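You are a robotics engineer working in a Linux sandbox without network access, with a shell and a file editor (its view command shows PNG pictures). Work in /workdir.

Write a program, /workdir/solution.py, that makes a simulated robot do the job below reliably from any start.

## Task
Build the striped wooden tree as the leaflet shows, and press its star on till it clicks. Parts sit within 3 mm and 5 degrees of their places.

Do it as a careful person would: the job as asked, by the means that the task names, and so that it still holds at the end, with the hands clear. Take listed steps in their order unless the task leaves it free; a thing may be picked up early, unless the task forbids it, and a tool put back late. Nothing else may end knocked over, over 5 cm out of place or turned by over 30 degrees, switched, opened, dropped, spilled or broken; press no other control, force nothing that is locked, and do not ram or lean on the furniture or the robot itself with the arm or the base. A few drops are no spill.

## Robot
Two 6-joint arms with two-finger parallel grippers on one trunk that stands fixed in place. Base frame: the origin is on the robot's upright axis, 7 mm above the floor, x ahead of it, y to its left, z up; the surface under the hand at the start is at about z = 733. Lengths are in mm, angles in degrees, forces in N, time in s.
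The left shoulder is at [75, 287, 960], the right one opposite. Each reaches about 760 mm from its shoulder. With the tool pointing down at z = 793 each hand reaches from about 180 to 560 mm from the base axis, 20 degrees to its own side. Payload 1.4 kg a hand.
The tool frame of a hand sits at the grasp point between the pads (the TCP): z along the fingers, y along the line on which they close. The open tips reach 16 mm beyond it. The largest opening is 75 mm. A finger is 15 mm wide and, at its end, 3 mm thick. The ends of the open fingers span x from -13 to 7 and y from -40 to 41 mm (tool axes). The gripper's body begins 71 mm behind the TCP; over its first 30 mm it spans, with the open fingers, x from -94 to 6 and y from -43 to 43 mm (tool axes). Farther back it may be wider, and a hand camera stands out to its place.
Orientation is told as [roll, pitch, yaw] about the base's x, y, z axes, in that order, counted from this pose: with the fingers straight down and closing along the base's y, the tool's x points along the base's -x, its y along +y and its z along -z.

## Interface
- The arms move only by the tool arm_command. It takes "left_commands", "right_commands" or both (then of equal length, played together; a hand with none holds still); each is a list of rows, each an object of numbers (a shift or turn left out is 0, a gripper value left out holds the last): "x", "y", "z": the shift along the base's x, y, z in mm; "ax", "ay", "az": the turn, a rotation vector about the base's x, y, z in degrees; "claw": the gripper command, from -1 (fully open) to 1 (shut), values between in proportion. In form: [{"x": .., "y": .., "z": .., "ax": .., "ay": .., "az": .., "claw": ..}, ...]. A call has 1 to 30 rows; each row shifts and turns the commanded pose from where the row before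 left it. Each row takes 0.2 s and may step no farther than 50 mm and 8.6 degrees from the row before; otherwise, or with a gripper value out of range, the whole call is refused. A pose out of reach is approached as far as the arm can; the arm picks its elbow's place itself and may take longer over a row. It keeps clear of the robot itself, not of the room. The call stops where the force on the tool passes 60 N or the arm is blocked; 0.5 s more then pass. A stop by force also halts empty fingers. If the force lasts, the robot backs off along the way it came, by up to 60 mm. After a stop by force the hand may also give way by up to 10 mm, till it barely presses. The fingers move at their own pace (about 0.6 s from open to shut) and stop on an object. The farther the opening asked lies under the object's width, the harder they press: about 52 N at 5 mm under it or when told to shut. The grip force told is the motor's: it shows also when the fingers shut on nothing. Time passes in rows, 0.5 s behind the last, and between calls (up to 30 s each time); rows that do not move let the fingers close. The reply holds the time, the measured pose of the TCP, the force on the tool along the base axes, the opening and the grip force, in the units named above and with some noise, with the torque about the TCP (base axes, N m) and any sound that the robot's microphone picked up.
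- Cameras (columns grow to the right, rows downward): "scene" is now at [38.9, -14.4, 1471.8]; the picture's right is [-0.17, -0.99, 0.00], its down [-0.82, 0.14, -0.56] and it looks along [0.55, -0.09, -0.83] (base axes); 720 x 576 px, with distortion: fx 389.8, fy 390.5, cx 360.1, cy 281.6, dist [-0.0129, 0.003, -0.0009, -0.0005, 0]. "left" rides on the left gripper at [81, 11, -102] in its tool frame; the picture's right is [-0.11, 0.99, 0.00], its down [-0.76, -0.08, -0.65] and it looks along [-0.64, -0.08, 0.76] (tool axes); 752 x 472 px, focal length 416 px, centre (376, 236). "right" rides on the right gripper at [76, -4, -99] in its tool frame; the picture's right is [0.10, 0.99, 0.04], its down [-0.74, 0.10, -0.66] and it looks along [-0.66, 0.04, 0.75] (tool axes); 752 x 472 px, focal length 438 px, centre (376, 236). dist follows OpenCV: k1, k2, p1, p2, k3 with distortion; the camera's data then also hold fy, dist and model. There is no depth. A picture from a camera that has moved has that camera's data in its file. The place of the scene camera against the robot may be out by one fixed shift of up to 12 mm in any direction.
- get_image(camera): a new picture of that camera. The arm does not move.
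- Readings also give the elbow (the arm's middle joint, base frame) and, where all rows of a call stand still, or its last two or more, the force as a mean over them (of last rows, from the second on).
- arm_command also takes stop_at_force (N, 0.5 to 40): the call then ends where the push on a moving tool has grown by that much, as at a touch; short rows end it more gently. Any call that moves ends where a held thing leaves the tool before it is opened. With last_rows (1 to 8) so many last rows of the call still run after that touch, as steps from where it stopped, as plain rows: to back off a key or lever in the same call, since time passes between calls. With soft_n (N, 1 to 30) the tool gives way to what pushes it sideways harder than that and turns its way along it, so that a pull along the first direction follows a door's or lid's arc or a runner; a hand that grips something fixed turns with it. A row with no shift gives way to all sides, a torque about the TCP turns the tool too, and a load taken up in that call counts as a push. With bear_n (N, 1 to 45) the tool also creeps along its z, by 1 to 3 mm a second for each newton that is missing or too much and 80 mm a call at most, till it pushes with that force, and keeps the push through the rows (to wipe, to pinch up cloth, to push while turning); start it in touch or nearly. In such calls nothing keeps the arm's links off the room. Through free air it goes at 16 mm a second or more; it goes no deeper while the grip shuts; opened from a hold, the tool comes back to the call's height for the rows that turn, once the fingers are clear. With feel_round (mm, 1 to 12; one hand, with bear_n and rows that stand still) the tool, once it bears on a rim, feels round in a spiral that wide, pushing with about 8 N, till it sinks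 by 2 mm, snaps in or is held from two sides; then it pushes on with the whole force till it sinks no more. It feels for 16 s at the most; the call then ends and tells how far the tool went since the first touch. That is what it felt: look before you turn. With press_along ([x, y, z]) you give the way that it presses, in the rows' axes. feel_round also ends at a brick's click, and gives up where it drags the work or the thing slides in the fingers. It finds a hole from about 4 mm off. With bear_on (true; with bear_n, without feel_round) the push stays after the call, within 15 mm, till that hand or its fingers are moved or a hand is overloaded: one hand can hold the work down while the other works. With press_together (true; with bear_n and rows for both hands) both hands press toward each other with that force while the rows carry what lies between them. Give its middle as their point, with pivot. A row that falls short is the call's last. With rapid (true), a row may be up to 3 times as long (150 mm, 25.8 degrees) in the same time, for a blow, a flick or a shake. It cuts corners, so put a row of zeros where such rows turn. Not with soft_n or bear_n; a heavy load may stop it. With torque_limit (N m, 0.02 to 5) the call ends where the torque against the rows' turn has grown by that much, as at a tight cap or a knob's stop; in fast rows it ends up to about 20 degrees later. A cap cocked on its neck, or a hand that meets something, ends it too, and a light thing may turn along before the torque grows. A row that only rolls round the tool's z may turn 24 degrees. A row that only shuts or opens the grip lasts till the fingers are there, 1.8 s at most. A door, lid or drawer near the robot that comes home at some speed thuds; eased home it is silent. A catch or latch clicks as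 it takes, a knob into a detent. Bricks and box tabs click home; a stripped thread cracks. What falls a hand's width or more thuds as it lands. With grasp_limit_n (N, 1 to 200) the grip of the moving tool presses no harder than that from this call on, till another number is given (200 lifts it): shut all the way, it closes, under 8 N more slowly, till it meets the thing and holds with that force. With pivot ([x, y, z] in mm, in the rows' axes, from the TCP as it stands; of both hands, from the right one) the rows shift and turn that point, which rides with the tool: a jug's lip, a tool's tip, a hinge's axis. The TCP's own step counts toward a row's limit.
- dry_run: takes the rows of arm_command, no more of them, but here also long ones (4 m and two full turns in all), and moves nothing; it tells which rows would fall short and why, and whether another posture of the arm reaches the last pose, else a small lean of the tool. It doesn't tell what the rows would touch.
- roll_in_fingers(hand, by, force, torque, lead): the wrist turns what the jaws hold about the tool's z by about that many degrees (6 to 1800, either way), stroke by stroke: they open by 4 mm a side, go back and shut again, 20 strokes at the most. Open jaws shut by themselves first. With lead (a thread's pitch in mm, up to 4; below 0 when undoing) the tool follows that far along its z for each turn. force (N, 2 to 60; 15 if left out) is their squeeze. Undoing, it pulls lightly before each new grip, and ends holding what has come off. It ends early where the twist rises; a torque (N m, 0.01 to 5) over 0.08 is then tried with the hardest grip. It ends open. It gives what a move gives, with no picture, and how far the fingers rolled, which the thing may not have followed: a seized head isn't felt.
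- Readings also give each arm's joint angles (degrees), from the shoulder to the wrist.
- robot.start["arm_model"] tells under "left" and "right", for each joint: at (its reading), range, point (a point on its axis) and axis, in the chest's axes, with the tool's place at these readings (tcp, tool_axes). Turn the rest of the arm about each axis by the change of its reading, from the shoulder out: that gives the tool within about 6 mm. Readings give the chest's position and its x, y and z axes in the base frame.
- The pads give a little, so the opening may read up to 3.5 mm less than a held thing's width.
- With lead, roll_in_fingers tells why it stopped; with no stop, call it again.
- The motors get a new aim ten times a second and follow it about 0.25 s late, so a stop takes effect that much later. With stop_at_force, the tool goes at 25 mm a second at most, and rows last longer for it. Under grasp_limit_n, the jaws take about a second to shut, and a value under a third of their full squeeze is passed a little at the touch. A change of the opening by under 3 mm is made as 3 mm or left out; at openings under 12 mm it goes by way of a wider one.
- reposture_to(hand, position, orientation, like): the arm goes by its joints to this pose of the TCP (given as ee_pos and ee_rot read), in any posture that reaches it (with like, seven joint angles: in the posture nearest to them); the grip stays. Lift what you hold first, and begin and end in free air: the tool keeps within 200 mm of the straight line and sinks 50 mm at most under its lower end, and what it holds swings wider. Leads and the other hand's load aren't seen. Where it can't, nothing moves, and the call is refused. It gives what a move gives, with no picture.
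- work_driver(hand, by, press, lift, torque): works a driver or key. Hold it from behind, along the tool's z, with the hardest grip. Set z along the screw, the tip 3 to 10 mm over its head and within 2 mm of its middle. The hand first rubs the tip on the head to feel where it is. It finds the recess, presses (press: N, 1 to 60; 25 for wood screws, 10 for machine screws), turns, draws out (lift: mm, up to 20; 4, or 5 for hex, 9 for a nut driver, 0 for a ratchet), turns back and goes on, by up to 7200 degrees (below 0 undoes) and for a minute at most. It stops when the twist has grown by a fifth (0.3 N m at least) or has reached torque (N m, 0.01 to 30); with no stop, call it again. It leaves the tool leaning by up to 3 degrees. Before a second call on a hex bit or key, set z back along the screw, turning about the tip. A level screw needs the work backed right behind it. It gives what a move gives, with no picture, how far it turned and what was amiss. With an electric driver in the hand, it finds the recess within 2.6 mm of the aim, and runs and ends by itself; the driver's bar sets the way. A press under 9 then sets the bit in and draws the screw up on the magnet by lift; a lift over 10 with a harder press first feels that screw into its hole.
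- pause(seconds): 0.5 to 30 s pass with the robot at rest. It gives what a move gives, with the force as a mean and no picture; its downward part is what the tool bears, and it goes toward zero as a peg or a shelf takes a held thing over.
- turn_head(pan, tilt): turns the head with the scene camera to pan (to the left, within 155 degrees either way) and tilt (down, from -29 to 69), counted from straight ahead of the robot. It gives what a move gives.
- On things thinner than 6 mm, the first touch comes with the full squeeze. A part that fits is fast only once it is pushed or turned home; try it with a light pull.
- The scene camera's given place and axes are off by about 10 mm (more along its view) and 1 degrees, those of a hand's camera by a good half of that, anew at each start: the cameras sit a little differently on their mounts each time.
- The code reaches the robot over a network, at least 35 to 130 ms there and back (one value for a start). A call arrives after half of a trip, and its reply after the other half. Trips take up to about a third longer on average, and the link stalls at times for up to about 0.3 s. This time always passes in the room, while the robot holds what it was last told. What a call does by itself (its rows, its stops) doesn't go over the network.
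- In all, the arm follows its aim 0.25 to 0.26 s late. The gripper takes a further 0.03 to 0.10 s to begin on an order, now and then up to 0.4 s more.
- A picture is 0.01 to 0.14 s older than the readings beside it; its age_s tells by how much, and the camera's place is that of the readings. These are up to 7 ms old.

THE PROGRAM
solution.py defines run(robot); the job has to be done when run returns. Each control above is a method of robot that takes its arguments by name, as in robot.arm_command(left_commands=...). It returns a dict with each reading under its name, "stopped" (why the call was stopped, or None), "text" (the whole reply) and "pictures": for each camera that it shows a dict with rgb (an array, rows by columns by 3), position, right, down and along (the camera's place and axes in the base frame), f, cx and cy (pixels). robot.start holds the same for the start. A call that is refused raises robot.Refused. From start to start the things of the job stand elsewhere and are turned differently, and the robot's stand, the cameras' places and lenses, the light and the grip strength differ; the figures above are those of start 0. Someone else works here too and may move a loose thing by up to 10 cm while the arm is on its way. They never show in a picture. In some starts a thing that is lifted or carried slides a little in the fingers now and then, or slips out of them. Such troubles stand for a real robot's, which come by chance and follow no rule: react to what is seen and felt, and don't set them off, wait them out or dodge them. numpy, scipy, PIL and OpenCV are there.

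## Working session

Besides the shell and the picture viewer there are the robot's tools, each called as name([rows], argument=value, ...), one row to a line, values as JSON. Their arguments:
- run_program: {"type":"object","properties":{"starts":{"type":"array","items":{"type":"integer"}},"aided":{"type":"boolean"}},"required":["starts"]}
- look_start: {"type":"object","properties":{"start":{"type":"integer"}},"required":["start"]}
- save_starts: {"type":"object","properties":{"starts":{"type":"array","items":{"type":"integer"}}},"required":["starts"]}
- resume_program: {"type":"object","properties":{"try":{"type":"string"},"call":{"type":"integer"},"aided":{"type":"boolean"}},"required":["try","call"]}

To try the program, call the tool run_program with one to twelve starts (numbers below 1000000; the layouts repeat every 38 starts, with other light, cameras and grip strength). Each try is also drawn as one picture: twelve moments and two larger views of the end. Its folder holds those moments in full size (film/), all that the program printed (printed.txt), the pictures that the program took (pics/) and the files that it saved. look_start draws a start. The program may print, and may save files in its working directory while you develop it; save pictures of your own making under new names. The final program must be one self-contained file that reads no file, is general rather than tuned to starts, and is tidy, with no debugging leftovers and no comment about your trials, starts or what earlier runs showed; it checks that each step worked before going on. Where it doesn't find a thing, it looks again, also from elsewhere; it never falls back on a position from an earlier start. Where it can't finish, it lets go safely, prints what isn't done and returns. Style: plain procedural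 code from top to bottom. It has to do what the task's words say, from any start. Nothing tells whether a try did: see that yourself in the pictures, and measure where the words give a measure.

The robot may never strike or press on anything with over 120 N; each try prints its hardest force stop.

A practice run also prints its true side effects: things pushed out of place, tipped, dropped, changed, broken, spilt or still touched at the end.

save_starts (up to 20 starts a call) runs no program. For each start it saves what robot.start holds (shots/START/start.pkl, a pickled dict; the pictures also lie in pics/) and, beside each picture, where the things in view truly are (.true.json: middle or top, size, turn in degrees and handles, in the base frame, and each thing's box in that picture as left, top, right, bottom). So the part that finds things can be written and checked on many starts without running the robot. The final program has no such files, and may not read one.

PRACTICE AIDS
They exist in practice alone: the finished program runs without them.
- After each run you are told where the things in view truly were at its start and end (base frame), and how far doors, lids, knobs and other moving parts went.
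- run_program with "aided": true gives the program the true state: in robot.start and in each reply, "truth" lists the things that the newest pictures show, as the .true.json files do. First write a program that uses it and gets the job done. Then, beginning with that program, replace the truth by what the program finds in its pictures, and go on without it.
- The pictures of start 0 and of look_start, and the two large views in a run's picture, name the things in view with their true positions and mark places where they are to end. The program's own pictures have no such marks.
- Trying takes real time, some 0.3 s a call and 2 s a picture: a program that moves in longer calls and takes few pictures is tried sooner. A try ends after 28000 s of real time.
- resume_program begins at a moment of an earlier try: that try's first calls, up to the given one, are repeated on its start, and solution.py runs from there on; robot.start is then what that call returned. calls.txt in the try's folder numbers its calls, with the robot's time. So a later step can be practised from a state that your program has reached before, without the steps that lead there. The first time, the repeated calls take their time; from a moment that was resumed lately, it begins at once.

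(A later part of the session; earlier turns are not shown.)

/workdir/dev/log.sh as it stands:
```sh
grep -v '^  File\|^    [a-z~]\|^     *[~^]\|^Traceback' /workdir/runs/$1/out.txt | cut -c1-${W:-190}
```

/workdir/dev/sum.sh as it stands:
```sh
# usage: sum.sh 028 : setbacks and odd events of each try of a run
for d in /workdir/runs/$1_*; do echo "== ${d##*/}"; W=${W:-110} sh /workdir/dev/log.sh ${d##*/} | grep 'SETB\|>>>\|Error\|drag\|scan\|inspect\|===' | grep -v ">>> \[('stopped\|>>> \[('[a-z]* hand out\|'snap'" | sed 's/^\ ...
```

run_program(starts=[358,359,360,361,362,363,364,365,366,367,368,369])

```text
start 358: the program ran to its end; ended at 862 s after 461 calls; force stops 0; side effects: none; picture: runs/042_start358/film.png
truly, at the start (base frame, mm): tree foot middle [518.0, -79.0, 844.0], turned -92.0 degrees; tree trunk middle [418.0, -96.0, 756.0], turned -30.0 degrees; green tree slat middle [611.0, -134.0, 752.0], turned -85.0 degrees; red tree slat middle [460.0, 186.0, 752.0], turned -101.0 degrees; teal tree slat middle [345.0, -138.0, 752.0], turned -56.0 degrees; orange tree slat middle [376.0, 126.0, 752.0], turned -56.0 degrees; cream tree slat middle [571.0, 217.0, 752.0], turned 121.0 degrees; purple tree slat middle [427.0, -380.0, 752.0], turned 120.0 degrees; blue tree slat middle [339.0, 42.0, 752.0], turned 125.0 degrees; pink tree slat middle [372.0, -235.0, 752.0], turned 26.0 degrees; tree star middle [407.0, -183.0, 776.0], turned -84.0 degrees; tree parts board middle [476.0, -75.0, 745.0], turned -83.0 degrees
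truly, at the end (base frame, mm): tree foot middle [458.0, -5.0, 844.0], turned 179.0 degrees; tree trunk middle [457.0, -5.0, 779.0], turned -2.0 degrees; green tree slat middle [457.0, -5.0, 801.0], turned 178.0 degrees; red tree slat middle [458.0, -5.0, 818.0], turned -2.0 degrees; teal tree slat middle [458.0, -4.0, 836.0], turned -2.0 degrees; orange tree slat middle [458.0, -4.0, 853.0], turned -1.0 degrees; cream tree slat middle [458.0, -5.0, 871.0], turned 179.0 degrees; purple tree slat middle [458.0, -5.0, 888.0], turned 179.0 degrees; blue tree slat middle [458.0, -4.0, 906.0], turned 179.0 degrees; pink tree slat middle [458.0, -5.0, 923.0], turned -1.0 degrees; tree star middle [458.0, -5.0, 967.0], turned 178.0 degrees; painted t-shirt middle [571.0, 511.0, 769.0], its own corners (two of the hem, then the upper outer ends) [[649.0, 527.0, 739.0], [578.0, 509.0, 739.0], [509.0, 602.0, 739.0], [636.0, 443.0, 739.0]], the middle of its top edge [485.0, 522.0, 743.0], 20% lying open
The tree is built and its star has clicked on.

start 359: the program ran to its end; ended at 1032 s after 592 calls; force stops 0; side effects: none; picture: runs/042_start359/film.png
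truly, at the start (base frame, mm): tree foot middle [513.0, 48.0, 838.0], turned 23.0 degrees; tree trunk middle [370.0, 102.0, 754.0], turned 77.0 degrees; green tree slat middle [445.0, 291.0, 750.0], turned 31.0 degrees; red tree slat middle [633.0, -230.0, 749.0], turned 18.0 degrees; teal tree slat middle [483.0, -95.0, 750.0], turned 7.0 degrees; orange tree slat middle [298.0, 45.0, 750.0], turned -102.0 degrees; cream tree slat middle [242.0, 279.0, 750.0], turned 71.0 degrees; purple tree slat middle [519.0, -259.0, 750.0], turned -83.0 degrees; blue tree slat middle [309.0, 231.0, 750.0], turned 28.0 degrees; pink tree slat middle [317.0, -154.0, 750.0], turned -134.0 degrees; tree star middle [356.0, -52.0, 773.0], turned 97.0 degrees; tree parts board middle [424.0, 36.0, 743.0], turned -80.0 degrees; tree leaflet middle [720.0, 177.0, 869.0], turned -84.0 degrees; painted t-shirt middle [493.0, 631.0, 768.0], its own corners (two of the hem, then the upper outer ends) [[570.0, 651.0, 738.0], [501.0, 629.0, 738.0], [427.0, 719.0, 737.0], [562.0, 566.0, 737.0]], the middle of its top edge [407.0, 637.0, 741.0], 20% lying open
truly, at the end (base frame, mm): tree foot middle [431.0, 32.0, 838.0], turned 2.0 degrees; green tree slat middle [431.0, 31.0, 797.0], turned 2.0 degrees; red tree slat middle [431.0, 31.0, 813.0], turned 2.0 degrees; teal tree slat middle [431.0, 31.0, 830.0], turned 2.0 degrees; orange tree slat middle [431.0, 31.0, 847.0], turned 2.0 degrees; cream tree slat middle [431.0, 31.0, 864.0], turned 2.0 degrees; purple tree slat middle [431.0, 31.0, 880.0], turned 2.0 degrees; blue tree slat middle [431.0, 31.0, 897.0], turned 2.0 degrees; pink tree slat middle [431.0, 32.0, 914.0], turned -178.0 degrees; tree star middle [431.0, 32.0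, 955.0], turned -178.0 degrees; painted t-shirt middle [493.0, 631.0, 768.0], its own corners (two of the hem, then the upper outer ends) [[570.0, 651.0, 738.0], [501.0, 629.0, 738.0], [427.0, 719.0, 737.0], [562.0, 566.0, 737.0]], the middle of its top edge [407.0, 637.0, 741.0], 20% lying open
The tree is built and its star has clicked on.

start 360: the program ran to its end; ended at 787 s after 449 calls; force stops 0; side effects: none; picture: runs/042_start360/film.png
truly, at the start (base frame, mm): tree foot middle [407.0, -42.0, 844.0], turned -154.0 degrees; tree trunk middle [289.0, -32.0, 759.0], turned -93.0 degrees; green tree slat middle [420.0, 139.0, 755.0], turned -134.0 degrees; red tree slat middle [383.0, -384.0, 755.0], turned -97.0 degrees; teal tree slat middle [303.0, -383.0, 755.0], turned 92.0 degrees; orange tree slat middle [279.0, 163.0, 755.0], turned 81.0 degrees; cream tree slat middle [539.0, 153.0, 754.0], turned -144.0 degrees; purple tree slat middle [240.0, -297.0, 755.0], turned -100.0 degrees; blue tree slat middle [203.0, -78.0, 749.0], turned -94.0 degrees; pink tree slat middle [363.0, -251.0, 755.0], turned 165.0 degrees; tree star middle [276.0, -204.0, 778.0], turned 85.0 degrees; tree parts board middle [363.0, -116.0, 748.0], turned -95.0 degrees; tree leaflet middle [645.0, -240.0, 874.0], turned -102.0 degrees
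truly, at the end (base frame, mm): tree foot middle [408.0, -44.0, 844.0], turned -155.0 degrees; tree trunk middle [408.0, -44.0, 781.0], turned -155.0 degrees; green tree slat middle [408.0, -44.0, 802.0], turned -156.0 degrees; red tree slat middle [408.0, -44.0, 819.0], turned 24.0 degrees; teal tree slat middle [408.0, -44.0, 836.0], turned -156.0 degrees; orange tree slat middle [408.0, -44.0, 853.0], turned 24.0 degrees; cream tree slat middle [408.0, -44.0, 870.0], turned -156.0 degrees; purple tree slat middle [408.0, -44.0, 887.0], turned -155.0 degrees; blue tree slat middle [408.0, -43.0, 904.0], turned -156.0 degrees; pink tree slat middle [408.0, -43.0, 921.0], turned -156.0 degrees; tree star middle [408.0, -44.0, 962.0], turned 24.0 degrees
The tree is built and its star has clicked on.

start 361: the program ran to its end; ended at 826 s after 456 calls; force stops 0; side effects: none; picture: runs/042_start361/film.png
truly, at the start (base frame, mm): tree foot middle [474.0, 109.0, 835.0], turned 18.0 degrees; tree trunk middle [306.0, 147.0, 749.0], turned -24.0 degrees; green tree slat middle [522.0, -269.0, 745.0], turned -178.0 degrees; red tree slat middle [356.0, 300.0, 745.0], turned 116.0 degrees; teal tree slat middle [484.0, -115.0, 745.0], turned -42.0 degrees; orange tree slat middle [294.0, 31.0, 745.0], turned 70.0 degrees; cream tree slat middle [475.0, 288.0, 745.0], turned 99.0 degrees; purple tree slat middle [318.0, -187.0, 745.0], turned -128.0 degrees; blue tree slat middle [319.0, 269.0, 745.0], turned -53.0 degrees; pink tree slat middle [547.0, -9.0, 745.0], turned 33.0 degrees; tree star middle [352.0, -89.0, 769.0], turned 110.0 degrees; tree parts board middle [405.0, 46.0, 738.0], turned -76.0 degrees; tree leaflet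 middle [726.0, 84.0, 863.0], turned -84.0 degrees
truly, at the end (base frame, mm): tree foot middle [470.0, 109.0, 835.0], turned 20.0 degrees; green tree slat middle [470.0, 110.0, 793.0], turned -160.0 degrees; red tree slat middle [470.0, 110.0, 810.0], turned -160.0 degrees; teal tree slat middle [470.0, 109.0, 827.0], turned 20.0 degrees; orange tree slat middle [470.0, 110.0, 844.0], turned 20.0 degrees; cream tree slat middle [470.0, 110.0, 861.0], turned -160.0 degrees; purple tree slat middle [470.0, 109.0, 878.0], turned -160.0 degrees; blue tree slat middle [470.0, 110.0, 896.0], turned 20.0 degrees; pink tree slat middle [470.0, 110.0, 913.0], turned 20.0 degrees; tree star middle [470.0, 109.0, 955.0], turned -159.0 degrees; painted t-shirt middle [446.0, 644.0, 763.0], its own corners (two of the hem, then the upper outer ends) [[522.0, 667.0, 732.0], [454.0, 642.0, 732.0], [375.0, 728.0, 732.0], [518.0, 582.0, 732.0]], the middle of its top edge [359.0, 646.0, 736.0], 20% lying open
The tree is built and its star has clicked on.

start 362: the program ran to its end; ended at 902 s after 507 calls; force stops 0; side effects: none; picture: runs/042_start362/film.png
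truly, at the start (base frame, mm): tree foot middle [525.0, 46.0, 844.0], turned -71.0 degrees; tree trunk middle [374.0, -3.0, 756.0], turned 8.0 degrees; green tree slat middle [387.0, -146.0, 752.0], turned 123.0 degrees; red tree slat middle [325.0, 179.0, 752.0], turned 130.0 degrees; teal tree slat middle [673.0, -58.0, 752.0], turned -166.0 degrees; orange tree slat middle [209.0, 121.0, 752.0], turned -74.0 degrees; cream tree slat middle [462.0, 251.0, 746.0], turned 122.0 degrees; purple tree slat middle [622.0, -230.0, 752.0], turned -47.0 degrees; blue tree slat middle [293.0, 141.0, 752.0], turned 131.0 degrees; pink tree slat middle [714.0, -150.0, 752.0], turned -28.0 degrees; tree star middle [459.0, -165.0, 776.0], turned -55.0 degrees; tree parts board middle [465.0, -36.0, 744.0], turned -52.0 degrees; painted t-shirt middle [276.0, 521.0, 769.0], its own corners (two of the hem, then the upper outer ends) [[336.0, 573.0, 739.0], [284.0, 522.0, 738.0], [177.0, 568.0, 738.0], [367.0, 493.0, 738.0]], the middle of its top edge [196.0, 487.0, 742.0], 20% lying open
truly, at the end (base frame, mm): tree foot middle [483.0, 40.0, 844.0], turned -1.0 degrees; green tree slat middle [482.0, 40.0, 801.0], turned 179.0 degrees; red tree slat middle [483.0, 40.0, 818.0], turned 179.0 degrees; teal tree slat middle [482.0, 40.0, 836.0], turned 179.0 degrees; orange tree slat middle [482.0, 40.0, 853.0], turned 179.0 degrees; cream tree slat middle [482.0, 40.0, 871.0], turned 179.0 degrees; purple tree slat middle [482.0, 40.0, 889.0], turned -1.0 degrees; blue tree slat middle [483.0, 40.0, 906.0], turned 178.0 degrees; pink tree slat middle [483.0, 40.0, 924.0], turned -2.0 degrees; tree star middle [483.0, 40.0, 968.0], turned 0.0 degrees; painted t-shirt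 middle [276.0, 521.0, 769.0], its own corners (two of the hem, then the upper outer ends) [[336.0, 573.0, 739.0], [284.0, 522.0, 738.0], [177.0, 568.0, 738.0], [367.0, 493.0, 738.0]], the middle of its top edge [196.0, 487.0, 742.0], 20% lying open
The tree is built and its star has clicked on.

start 363: the program ran to its end; ended at 970 s after 580 calls; force stops 0; side effects: none; picture: runs/042_start363/film.png
truly, at the start (base frame, mm): tree foot middle [580.0, -1.0, 849.0], turned -37.0 degrees; tree trunk middle [376.0, 33.0, 763.0], turned 12.0 degrees; green tree slat middle [457.0, 190.0, 759.0], turned 16.0 degrees; red tree slat middle [331.0, -69.0, 759.0], turned -70.0 degrees; teal tree slat middle [610.0, -290.0, 757.0], turned 77.0 degrees; orange tree slat middle [317.0, 122.0, 759.0], turned 100.0 degrees; cream tree slat middle [369.0, 345.0, 759.0], turned 121.0 degrees; purple tree slat middle [456.0, -189.0, 759.0], turned 179.0 degrees; blue tree slat middle [333.0, 272.0, 759.0], turned 154.0 degrees; pink tree slat middle [466.0, -253.0, 759.0], turned -34.0 degrees; tree star middle [388.0, -87.0, 782.0], turned 92.0 degrees; tree parts board middle [460.0, 18.0, 752.0], turned -92.0 degrees
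truly, at the end (base frame, mm): tree foot middle [477.0, 11.0, 849.0], turned 1.0 degrees; tree trunk middle [477.0, 11.0, 785.0], turned 1.0 degrees; green tree slat middle [477.0, 11.0, 806.0], turned 2.0 degrees; red tree slat middle [477.0, 11.0, 823.0], turned -1.0 degrees; teal tree slat middle [477.0, 11.0, 841.0], turned 1.0 degrees; orange tree slat middle [477.0, 11.0, 858.0], turned -179.0 degrees; cream tree slat middle [477.0, 11.0, 875.0], turned -179.0 degrees; purple tree slat middle [477.0, 11.0, 892.0], turned -179.0 degrees; blue tree slat middle [477.0, 11.0, 909.0], turned -178.0 degrees; pink tree slat middle [477.0, 11.0, 926.0], turned 1.0 degrees; tree star middle [477.0, 11.0, 969.0], turned 1.0 degrees
The tree is built and its star has clicked on.

start 364: the program ran to its end; ended at 912 s after 518 calls; force stops 0; side effects: none; picture: runs/042_start364/film.png
truly, at the start (base frame, mm): tree foot middle [507.0, 58.0, 857.0], turned -13.0 degrees; tree trunk middle [375.0, 15.0, 768.0], turned 3.0 degrees; green tree slat middle [384.0, -374.0, 764.0], turned 155.0 degrees; red tree slat middle [454.0, -225.0, 764.0], turned -36.0 degrees; teal tree slat middle [464.0, 205.0, 764.0], turned -83.0 degrees; orange tree slat middle [288.0, 255.0, 764.0], turned 161.0 degrees; cream tree slat middle [415.0, 253.0, 764.0], turned 83.0 degrees; purple tree slat middle [308.0, -188.0, 764.0], turned -80.0 degrees; blue tree slat middle [289.0, 65.0, 764.0], turned 113.0 degrees; pink tree slat middle [398.0, -133.0, 764.0], turned 55.0 degrees; tree star middle [314.0, -82.0, 788.0], turned 92.0 degrees; tree parts board middle [400.0, -19.0, 757.0], turned -98.0 degrees; tree leaflet middle [684.0, -30.0, 882.0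], turned -101.0 degrees
truly, at the end (base frame, mm): tree foot middle [416.0, -49.0, 857.0], turned 13.0 degrees; tree trunk middle [416.0, -49.0, 791.0], turned 13.0 degrees; green tree slat middle [416.0, -49.0, 813.0], turned -167.0 degrees; red tree slat middle [416.0, -49.0, 831.0], turned 13.0 degrees; teal tree slat middle [417.0, -49.0, 848.0], turned 13.0 degrees; orange tree slat middle [417.0, -49.0, 866.0], turned -167.0 degrees; cream tree slat middle [417.0, -49.0, 884.0], turned 13.0 degrees; purple tree slat middle [417.0, -49.0, 902.0], turned -167.0 degrees; blue tree slat middle [417.0, -49.0, 919.0], turned -166.0 degrees; pink tree slat middle [416.0, -49.0, 937.0], turned 13.0 degrees; tree star middle [416.0, -49.0, 980.0], turned 13.0 degrees
The tree is built and its star has clicked on.

start 365: the program ran to its end; ended at 844 s after 487 calls; force stops 0; side effects: none; picture: runs/042_start365/film.png
truly, at the start (base frame, mm): tree foot middle [593.0, -29.0, 850.0], turned -82.0 degrees; tree trunk middle [405.0, -40.0, 761.0], turned -116.0 degrees; green tree slat middle [503.0, 227.0, 757.0], turned 104.0 degrees; red tree slat middle [571.0, -162.0, 757.0], turned -44.0 degrees; teal tree slat middle [495.0, -364.0, 757.0], turned -127.0 degrees; orange tree slat middle [364.0, 40.0, 757.0], turned -120.0 degrees; cream tree slat middle [586.0, 174.0, 757.0], turned -87.0 degrees; purple tree slat middle [327.0, -260.0, 757.0], turned 89.0 degrees; blue tree slat middle [440.0, 168.0, 757.0], turned -31.0 degrees; pink tree slat middle [622.0, -292.0, 756.0], turned 150.0 degrees; tree star middle [386.0, -142.0, 782.0], turned 88.0 degrees
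truly, at the end (base frame, mm): tree foot middle [475.0, 43.0, 850.0], turned -145.0 degrees; tree trunk middle [475.0, 43.0, 785.0], turned -145.0 degrees; green tree slat middle [475.0, 43.0, 806.0], turned -145.0 degrees; red tree slat middle [475.0, 43.0, 824.0], turned 36.0 degrees; teal tree slat middle [475.0, 43.0, 842.0], turned -145.0 degrees; orange tree slat middle [475.0, 43.0, 860.0], turned -145.0 degrees; cream tree slat middle [475.0, 43.0, 877.0], turned 35.0 degrees; purple tree slat middle [475.0, 43.0, 895.0], turned 36.0 degrees; blue tree slat middle [475.0, 43.0, 913.0], turned 36.0 degrees; pink tree slat middle [475.0, 42.0, 931.0], turned -145.0 degrees; tree star middle [475.0, 43.0, 974.0], turned 36.0 degrees
The tree is built and its star has clicked on.

start 366: the program ran to its end; ended at 1048 s after 587 calls; force stops 0; side effects: none; picture: runs/042_start366/film.png
truly, at the start (base frame, mm): tree foot middle [443.0, -124.0, 848.0], turned -60.0 degrees; tree trunk middle [312.0, -45.0, 762.0], turned 26.0 degrees; green tree slat middle [322.0, -208.0, 758.0], turned -94.0 degrees; red tree slat middle [417.0, -364.0, 758.0], turned 59.0 degrees; teal tree slat middle [462.0, 120.0, 758.0], turned 78.0 degrees; orange tree slat middle [252.0, 21.0, 758.0], turned -140.0 degrees; cream tree slat middle [559.0, 85.0, 752.0], turned -96.0 degrees; purple tree slat middle [235.0, -275.0, 758.0], turned -75.0 degrees; blue tree slat middle [240.0, -64.0, 758.0], turned -178.0 degrees; pink tree slat middle [220.0, -396.0, 758.0], turned -100.0 degrees; tree star middle [284.0, -194.0, 781.0], turned 85.0 degrees; tree parts board middle [374.0, -106.0, 751.0], turned -95.0 degrees; tree leaflet middle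 [698.0, -74.0, 876.0], turned -87.0 degrees
truly, at the end (base frame, mm): tree foot middle [431.0, -82.0, 848.0], turned -35.0 degrees; tree trunk middle [430.0, -81.0, 784.0], turned -35.0 degrees; green tree slat middle [430.0, -82.0, 805.0], turned -35.0 degrees; red tree slat middle [430.0, -82.0, 823.0], turned -35.0 degrees; teal tree slat middle [430.0, -81.0, 840.0], turned 145.0 degrees; orange tree slat middle [430.0, -82.0, 857.0], turned -35.0 degrees; cream tree slat middle [430.0, -81.0, 874.0], turned 145.0 degrees; purple tree slat middle [430.0, -81.0, 891.0], turned 145.0 degrees; blue tree slat middle [430.0, -81.0, 908.0], turned -35.0 degrees; pink tree slat middle [430.0, -81.0, 926.0], turned -34.0 degrees; tree star middle [431.0, -82.0, 968.0], turned -36.0 degrees
The tree is built and its star has clicked on.

start 367: the program ran to its end; ended at 915 s after 499 calls; force stops 0; side effects: none; picture: runs/042_start367/film.png
truly, at the start (base frame, mm): tree foot middle [331.0, 46.0, 857.0], turned 80.0 degrees; tree trunk middle [421.0, -18.0, 768.0], turned -114.0 degrees; green tree slat middle [489.0, 249.0, 764.0], turned 74.0 degrees; red tree slat middle [297.0, -106.0, 764.0], turned 79.0 degrees; teal tree slat middle [535.0, -287.0, 764.0], turned 104.0 degrees; orange tree slat middle [380.0, 338.0, 764.0], turned -134.0 degrees; cream tree slat middle [409.0, 169.0, 764.0], turned -106.0 degrees; purple tree slat middle [465.0, -332.0, 764.0], turned -163.0 degrees; blue tree slat middle [578.0, 197.0, 764.0], turned 121.0 degrees; pink tree slat middle [544.0, -153.0, 764.0], turned 117.0 degrees; tree star middle [353.0, -94.0, 788.0], turned 80.0 degrees; tree parts board middle [435.0, -7.0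, 756.0], turned -97.0 degrees
truly, at the end (base frame, mm): tree foot middle [329.0, 47.0, 857.0], turned 80.0 degrees; tree trunk middle [329.0, 47.0, 791.0], turned -100.0 degrees; green tree slat middle [329.0, 47.0, 813.0], turned 80.0 degrees; red tree slat middle [329.0, 47.0, 831.0], turned 80.0 degrees; teal tree slat middle [329.0, 47.0, 849.0], turned -100.0 degrees; orange tree slat middle [329.0, 47.0, 867.0], turned 80.0 degrees; cream tree slat middle [329.0, 47.0, 884.0], turned -100.0 degrees; purple tree slat middle [329.0, 47.0, 902.0], turned -100.0 degrees; blue tree slat middle [329.0, 47.0, 920.0], turned 80.0 degrees; pink tree slat middle [329.0, 47.0, 938.0], turned 80.0 degrees; tree star middle [329.0, 47.0, 982.0], turned 80.0 degrees
The tree is built and its star has clicked on.

start 368: the program ran to its end; ended at 2924 s after 2044 calls; force stops 0; side effects: none; picture: runs/042_start368/film.png
truly, at the start (base frame, mm): tree foot middle [554.0, -137.0, 842.0], turned -122.0 degrees; tree trunk middle [391.0, -50.0, 756.0], turned -72.0 degrees; green tree slat middle [515.0, 261.0, 747.0], turned -128.0 degrees; red tree slat middle [262.0, -240.0, 753.0], turned -128.0 degrees; teal tree slat middle [389.0, -293.0, 753.0], turned -44.0 degrees; orange tree slat middle [629.0, 115.0, 753.0], turned 29.0 degrees; cream tree slat middle [448.0, -210.0, 753.0], turned 6.0 degrees; purple tree slat middle [297.0, -381.0, 753.0], turned -147.0 degrees; blue tree slat middle [421.0, 77.0, 753.0], turned -91.0 degrees; pink tree slat middle [352.0, -175.0, 753.0], turned -58.0 degrees; tree star middle [323.0, -125.0, 776.0], turned 53.0 degrees; tree parts board middle [444.0, -99.0, 746.0], turned -127.0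 degrees
truly, at the end (base frame, mm): tree foot middle [532.0, -84.0, 842.0], turned 142.0 degrees; tree trunk middle [532.0, -84.0, 779.0], turned -37.0 degrees; green tree slat middle [532.0, -85.0, 799.0], turned 142.0 degrees; red tree slat middle [532.0, -84.0, 816.0], turned -38.0 degrees; teal tree slat middle [532.0, -84.0, 833.0], turned -38.0 degrees; orange tree slat middle [532.0, -84.0, 850.0], turned -38.0 degrees; cream tree slat middle [532.0, -84.0, 867.0], turned -38.0 degrees; purple tree slat middle [532.0, -84.0, 884.0], turned -38.0 degrees; blue tree slat middle [532.0, -84.0, 901.0], turned -38.0 degrees; pink tree slat middle [460.0, -175.0, 753.0], turned -164.0 degrees; tree star middle [323.0, -125.0, 776.0], turned 53.0 degrees
Not done; not on the tree: pink, star

start 369: the program ran to its end; ended at 914 s after 508 calls; force stops 0; side effects: none; picture: runs/042_start369/film.png
truly, at the start (base frame, mm): tree foot middle [550.0, 53.0, 842.0], turned 126.0 degrees; tree trunk middle [427.0, 53.0, 757.0], turned 55.0 degrees; green tree slat middle [305.0, 269.0, 753.0], turned 92.0 degrees; red tree slat middle [509.0, -255.0, 753.0], turned 62.0 degrees; teal tree slat middle [525.0, -72.0, 753.0], turned -10.0 degrees; orange tree slat middle [378.0, 264.0, 753.0], turned -69.0 degrees; cream tree slat middle [530.0, 251.0, 753.0], turned 120.0 degrees; purple tree slat middle [456.0, -259.0, 753.0], turned 51.0 degrees; blue tree slat middle [315.0, 135.0, 753.0], turned 61.0 degrees; pink tree slat middle [313.0, -201.0, 753.0], turned 85.0 degrees; tree star middle [364.0, -99.0, 776.0], turned 93.0 degrees; tree parts board middle [440.0, -1.0, 746.0], turned -87.0 degrees
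truly, at the end (base frame, mm): tree foot middle [491.0, 116.0, 842.0], turned -142.0 degrees; tree trunk middle [491.0, 115.0, 779.0], turned 38.0 degrees; green tree slat middle [490.0, 116.0, 800.0], turned 38.0 degrees; red tree slat middle [490.0, 116.0, 817.0], turned 38.0 degrees; teal tree slat middle [490.0, 116.0, 834.0], turned 38.0 degrees; orange tree slat middle [490.0, 116.0, 851.0], turned 38.0 degrees; cream tree slat middle [490.0, 116.0, 868.0], turned -142.0 degrees; purple tree slat middle [490.0, 116.0, 885.0], turned 38.0 degrees; blue tree slat middle [491.0, 116.0, 902.0], turned -142.0 degrees; pink tree slat middle [490.0, 116.0, 919.0], turned 38.0 degrees; tree star middle [491.0, 116.0, 961.0], turned -141.0 degrees
The tree is built and its star has clicked on.
```

```bash
cd /workdir && N=30 W=120 sh dev/sum.sh 042
```

```text
== 042_start358
== 042_start359
 102 ! the green part is not at the fingers
 109 ! the green part lies elsewhere than was thought
 118 ! the green part is not where it was
 292 ! stopped in row 5 (left hand): the held thing left the tool
 400 ! the purple part does not come in line with the post
 423 inspect_tree purple
== 042_start360
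== 042_start361
 195 ! the teal part did not go onto the post
== 042_start362
== 042_start363
  63 ! stopped in row 9 (left hand): the held thing left the tool
 399 ! the purple part does not sit in the fingers as it should
== 042_start364
== 042_start365
 443 ! stopped in row 7 (right hand): the held thing left the tool
== 042_start366
  60 ! the trunk part is not at the fingers
 299 ! the right arm can't reach that far
 471 ! stopped in row 5 (right hand): the held thing left the tool
== 042_start367
 161 ! stopped in row 8 (right hand): the held thing left the tool
 213 ! stopped in row 10 (left hand): the held thing left the tool
 267 ! stopped in row 8 (left hand): the held thing left the tool
 416 ! the pink part is not where it was
== 042_start368
 111 ! the green part is not at the fingers
 123 ! the green part is not at the fingers
 135 ! the green part is not at the fingers
 421 ! the purple part did not go onto the post
 471 ! the purple part did not go onto the post
 493 ! the purple part did not go onto the post
 620 ! the pink part did not go onto the post
 681 ! the pink part did not go onto the post
 789 ! the pink part does not come in line with the post
 940 ! the pink part does not come in line with the post
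1048 ! the pink part does not come in line with the post
1157 ! the pink part does not come in line with the post
1265 ! the pink part did not go onto the post
1349 ! the pink part did not go onto the post
1458 ! the pink part does not come in line with the post
1519 ! the pink part did not go onto the post
1629 ! the pink part does not come in line with the post
1669 ! the pink part did not go onto the post
1807 ! the pink part does not come in line with the post
1846 ! the pink part did not go onto the post
1883 ! the pink part did not go onto the post
2024 ! the pink part does not come in line with the post
== 042_start369
```

View /workdir/runs/042_start368/film.png

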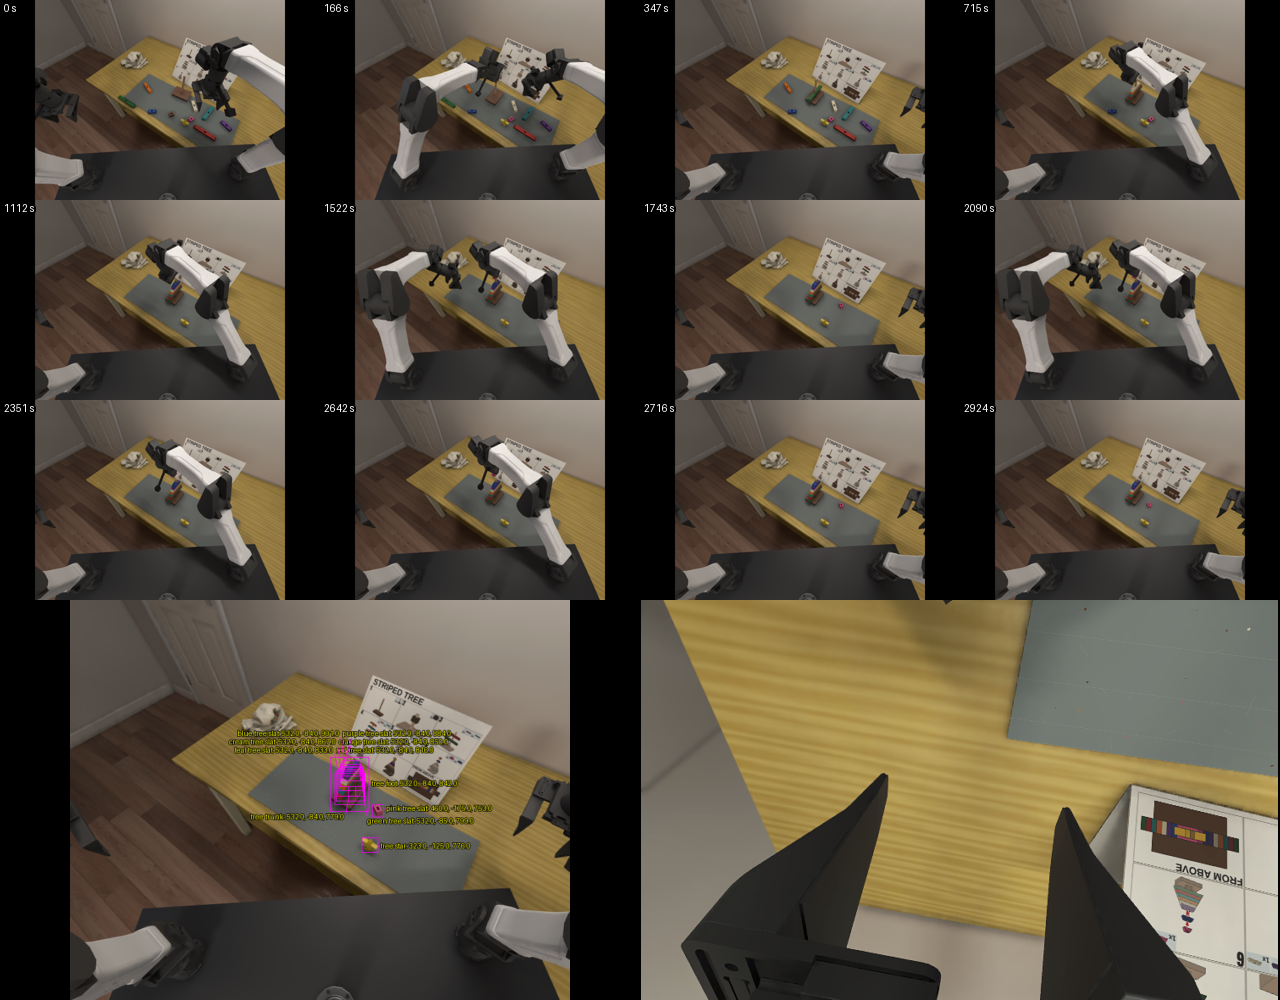

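```bash
cd /workdir && W=170 sh dev/log.sh 042_start368 | awk '($1>=20 && $1<=50) || ($1>=385 && $1<=425) || ($1>=560 && $1<=700)' | cut -c1-160 | head -120
```

```text
  22    44  look right 8  
  25    49  look right 8  
  28    53  look right 8  
  30    57 look scene 11  
  30    57 move foot
  30    57  approach right foot
  33    73   look right 8  
  34    74   fingers 26 26.0 0.0
  36    78   look right 3  
  37    80   slid [ 1.8  1.4  5.1  0.1 -0.3 -0.1] F [0.3, -0.6, 0.7]
  38    80   look right 3  
  40    83   settled right True [-0.1 -0.3 -0.8  0.3  0.2  0.3]
  41    85  fingers 0 6.2 57.2
  42    87  slid [ 0.2  0.4 -7.7 -0.1  0.6  0.1] F [-0.3, -0.2, -3.1]
  43    87  look right 2  
  43    87  put_down right foot
  47    98   look right 0  
  48   100   slid [ 0.9  3.4  2.7  1.  -0.3  0.3] F [-0.9, 0.3, -1.6]
 385   654 fingers 0 21.8 56.4
 386   656 slid [-0.1 -0.7 -0.1 -0.   0.5 -0.1] F [-0.6, 0.1, -0.8]
 387   656 look right 1 purple:0.99/1 inhand [-15.1   0.1  20.1]
 387   656 thread right purple
 387   656  line_up right purple
 391   671   look right 9 purple:0.97/0 inhand [-15.2   0.   19.7] post [ 5.2  1.2 34.5  0.1 -1.5 -0.1]
 392   671   look left 10 purple:0.94/2 inhand [-14.9   0.1  19.3] post [ 5.3  0.9 35.2  0.3 -1.2 -0.1]
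 393   676   slid [ 2.7 -1.4 -6.3 -0.5  0.8 -0. ] F [3.6, 2.7, 1.4]
 403   688   settled purple False [-1.1 -1.7  1.1 -0.6  1.  -0.6]
 404   688   look right 9 purple:0.98/0 inhand [-15.2   0.1  19.7] post [-2.7  0.3  8.5 -0.1 -0.9 -0.5]
 405   688   look left 10 purple:0.97/1 inhand [-15.1   0.1  19.9] post [-2.5  0.2  7.7  0.1 -0.6 -0.4]
 413   698   settled purple True [-0.3 -0.4  3.1 -0.7  1.  -0.7]
 414   698   look right 9 purple:0.97/0 inhand [-15.2   0.1  20. ] post [-1.9  0.6 10.9  0.  -0.9 -0.7]
 415   698   look left 10 purple:0.98/1 inhand [-15.2   0.1  20.1] post [-1.6  0.5 10.3  0.1 -0.7 -0.7]
 415   698  dip right purple
 417   702   wiggle right purple
 420   706  look right 9 purple:0.96/1 inhand [-15.2   0.2  20. ] post [ 6.3  7.5  0.   0.3  0.4 -1. ]
 421   706  look left 10 purple:0.96/1 inhand [-15.2   0.2  20. ] post [ 6.4  7.4 -0.   0.4  0.5 -0.9]
 421   706  SETBACK the purple part did not go onto the post
 422   708  slid [ 1.1  1.2 -5.9 -0.4  0.9  0.2] F [-0.4, -1.4, -0.9]
 425   715 look scene 9 !green:0.49/0 inhand [-15.2   0.2  20. ] post [ 2.1  2.3 26.4 -0.2  0.6  0.2]
 425   715 thread right purple
 425   715  line_up right purple
 560   929 fingers 0 21.8 56.8
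 561   932 slid [ 0.1  0.5  0.2  0.   0.2 -0. ] F [0.0, -0.6, -1.1]
 562   932 look left 11 blue:1.00/0 inhand [16.4 -0.2 17.5]
 562   932 thread left blue
 562   932  line_up left blue
 566   943   look left 3 blue:1.00/0 inhand [16.2 -0.1 17.5] post [-1.   1.9 27.6 -0.   0.3  0.2]
 567   943   look right 10 blue:1.00/1 inhand [15.6 -0.1 17.3] post [-1.7  2.1 27.7  0.2  0.4  0.2]
 568   947   slid [-2.2  2.3 -7.7  0.4  1.  -0.1] F [3.2, -2.8, -0.3]
 573   953   settled blue True [-0.2  0.3  1.1 -0.4 -0.6  0.1]
 574   953   look left 3 blue:1.00/0 inhand [16.  -0.1 17.4] post [-2.4 -1.1  9.  -1.6 -2.  -0. ]
 575   953   look right 10 blue:1.00/5 inhand [15.   0.  17.1] post [-3.1 -0.5  9.2 -1.6 -1.7 -0.2]
 577   956   settled blue True [-0.6 -0.2 -0.4 -0.7 -0.7 -0.1]
 578   956   look left 3 blue:1.00/0 inhand [15.8 -0.  17.3] post [-0.2  0.2  6.3 -1.8 -2.2  0.1]
 579   956   look right 10 blue:0.93/3 inhand [15.1  0.1 17.1] post [-0.7  0.5  6.5 -1.8 -2.1 -0. ]
 579   956  dip left blue
 581   958  look left 4 blue:0.96/0 inhand [15.8 -0.  17.3] post [ 0.1 -0.4 -7.9 -1.  -1.4  0.1]
 582   958  look right 10 blue:1.00/3 inhand [15.3 -0.  17.2] post [-0.1 -0.2 -7.8 -0.8 -1.5  0.3]
 582   958  lead_down left blue
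 583   960   slid [ 1.7 -2.7 29.2 -1.6 -2.4 -0.2] F [-4.1, 3.8, 10.5]
 583   960  let_go left blue
 584   962   fingers 43 42.8 0.0
 585   964  forget blue
 586   964  look right 9  
 590   976 look scene 10 !green:0.44/1 
 590   976 approach right pink
 593   981  look right 6  
 594   983  fingers 43 42.8 0.1
 597   987  look right 3  
 598   990  slid [-1.8  0.2  0.2 -0.1  0.2 -0.1] F [0.3, -0.5, 0.9]
 599   990  look right 2  
 599   990  settled right True [-0.7 -0.7  0.9 -0.3 -0.  -0.2]
 600   992 fingers 0 21.8 56.6
 601   994 slid [-0.1  0.1 -0.1  0.1  0.1 -0.1] F [-0.2, -0.3, -1.6]
 602   994 look right 3 pink:0.99/0 inhand [-0.   0.  20.7]
 602   994 thread right pink
 602   994  line_up right pink
 607  1011   look right 10 pink:0.99/0 inhand [ 0.2  0.1 20.7] post [ 0.1  0.1 33.3  0.3  0.5  0.2]
 608  1011   look left 11 pink:1.00/2 inhand [ 0.3  0.1 20.9] post [-0.1  0.1 33.1  0.2  0.6  0.3]
 609  1016   slid [ 2.2 -0.2 -7.1 -0.3  0.8  0. ] F [2.6, 2.1, 0.3]
 613  1021   settled pink True [-0.6  0.2  1.  -0.6  1.  -0.6]
 614  1021   look right 10 pink:0.98/0 inhand [ 0.3  0.1 20.8] post [-1.   0.1  7.3 -0.1 -0.8 -0.8]
 615  1021   look left 11 pink:1.00/0 inhand [ 0.3  0.1 20.9] post [-1.1  0.1  7.1 -0.  -0.8 -0.7]
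 615  1021  dip right pink
 616  1023   wiggle right pink
 619  1027  look right 10 pink:1.00/1 inhand [ 0.3  0.1 20.9] post [ 5.8  9.   0.   0.6 -0.1 -0.8]
 620  1027  look left 11 pink:1.00/1 inhand [ 0.5  0.1 21.1] post [ 5.7  9.  -0.2  0.6  0.  -0.7]
 620  1027  SETBACK the pink part did not go onto the post
 621  1030  slid [ 4.2  0.1 -2.8  0.2  0.2  0.1] F [0.8, 0.4, -1.4]
 624  1036 look scene 9 !green:0.49/0 inhand [ 0.5  0.1 21.1] post [ 6.9  2.4 37.9  1.3 -1.1  0.1]
 624  1036 thread right pink
 624  1036  line_up right pink
 627  1044   look right 10 pink:1.00/0 inhand [ 0.3  0.1 20.7] post [ 2.  -1.4 23.6 -0.7  0.7  0. ]
 628  1044   look left 11 pink:1.00/1 inhand [ 0.4  0.1 21.2] post [ 1.9 -1.4 22.8 -0.6  0.8  0. ]
 629  1049   slid [ 2.7 -0.2 -7.  -0.1  0.9  0.1] F [3.3, 1.9, 0.4]
 639  1061   settled pink False [ 0.   0.9 -0.3 -0.7  1.  -0.7]
 640  1061   look right 10 pink:1.00/0 inhand [ 0.2  0.1 20.7] post [-1.4  2.9  7.1  0.4 -0.2 -0.6]
 641  1061   look left 11 pink:1.00/1 inhand [ 0.3  0.1 20.9] post [-1.6  2.9  6.9  0.4 -0.3 -0.5]
 651  1074   settled pink False [ 1.8  1.3  6.1 -0.2  0.3 -0.8]
 652  1074   look right 10 pink:0.78/0 inhand [ 0.4  0.1 20.8] post [ 0.7  2.6 13.3  0.2 -1.7 -0.8]
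 653  1074   look left 11 pink:1.00/2 inhand [ 0.5  0.2 21. ] post [ 0.4  2.5 13.3  0.2 -1.6 -0.7]
 663  1086   settled pink False [ 1.6  0.7  3.5 -0.3  0.6 -0.7]
 664  1086   look right 10 pink:1.00/0 inhand [ 0.4  0.1 20.8] post [-0.3  3.2 10.4  0.5 -0.8 -0.8]
 665  1086   look left 11 pink:1.00/2 inhand [ 0.5  0.2 21. ] post [-0.4  3.3 10.2  0.5 -0.9 -0.7]
 675  1099   settled pink False [ 0.1  0.6  3.1 -0.6  0.7 -0.7]
 676  1099   look right 10 pink:0.73/0 inhand [ 0.3  0.1 20.7] post [-0.6  2.  10.9  0.2 -0.9 -0.8]
 677  1099   look left 11 pink:1.00/0 inhand [ 0.3  0.1 20.6] post [-0.6  2.  11.2  0.2 -1.1 -0.8]
 677  1099  dip right pink
 680  1102  look right 10 pink:0.95/0 inhand [ 0.4  0.1 20.7] post [ 5.9  6.7  0.4 -0.3 -0.9 -0.9]
 681  1102  look left 11 pink:1.00/1 inhand [ 0.5  0.1 21. ] post [ 5.8  6.7  0.  -0.4 -0.9 -0.8]
 681  1102  SETBACK the pink part did not go onto the post
 682  1105  slid [ 3.3  0.8  5.   0.5 -0.5  0. ] F [-1.5, -1.0, -0.8]
 685  1112 look scene 9 !green:0.54/0 inhand [ 0.5  0.1 21.1] post [ 6.9  3.6 44.8  1.6 -2.   0.1]
 685  1112 thread right pink
 685  1112  line_up right pink
 688  1120   look right 10 pink:0.97/0 inhand [ 0.3  0.1 20.7] post [ 3.   0.8 30.3  0.2  0.  -0.2]
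 689  1120   look left 11 pink:1.00/2 inhand [ 0.5  0.2 21.2] post [ 2.8  0.8 29.8  0.2  0.  -0. ]
 690  1125   slid [ 2.7 -1.3 -7.3 -0.   0.8 -0.1] F [3.0, 2.6, 0.7]
 700  1137   settled pink False [ 2.7  1.4  8.3  0.5  0.3 -0.6]
```

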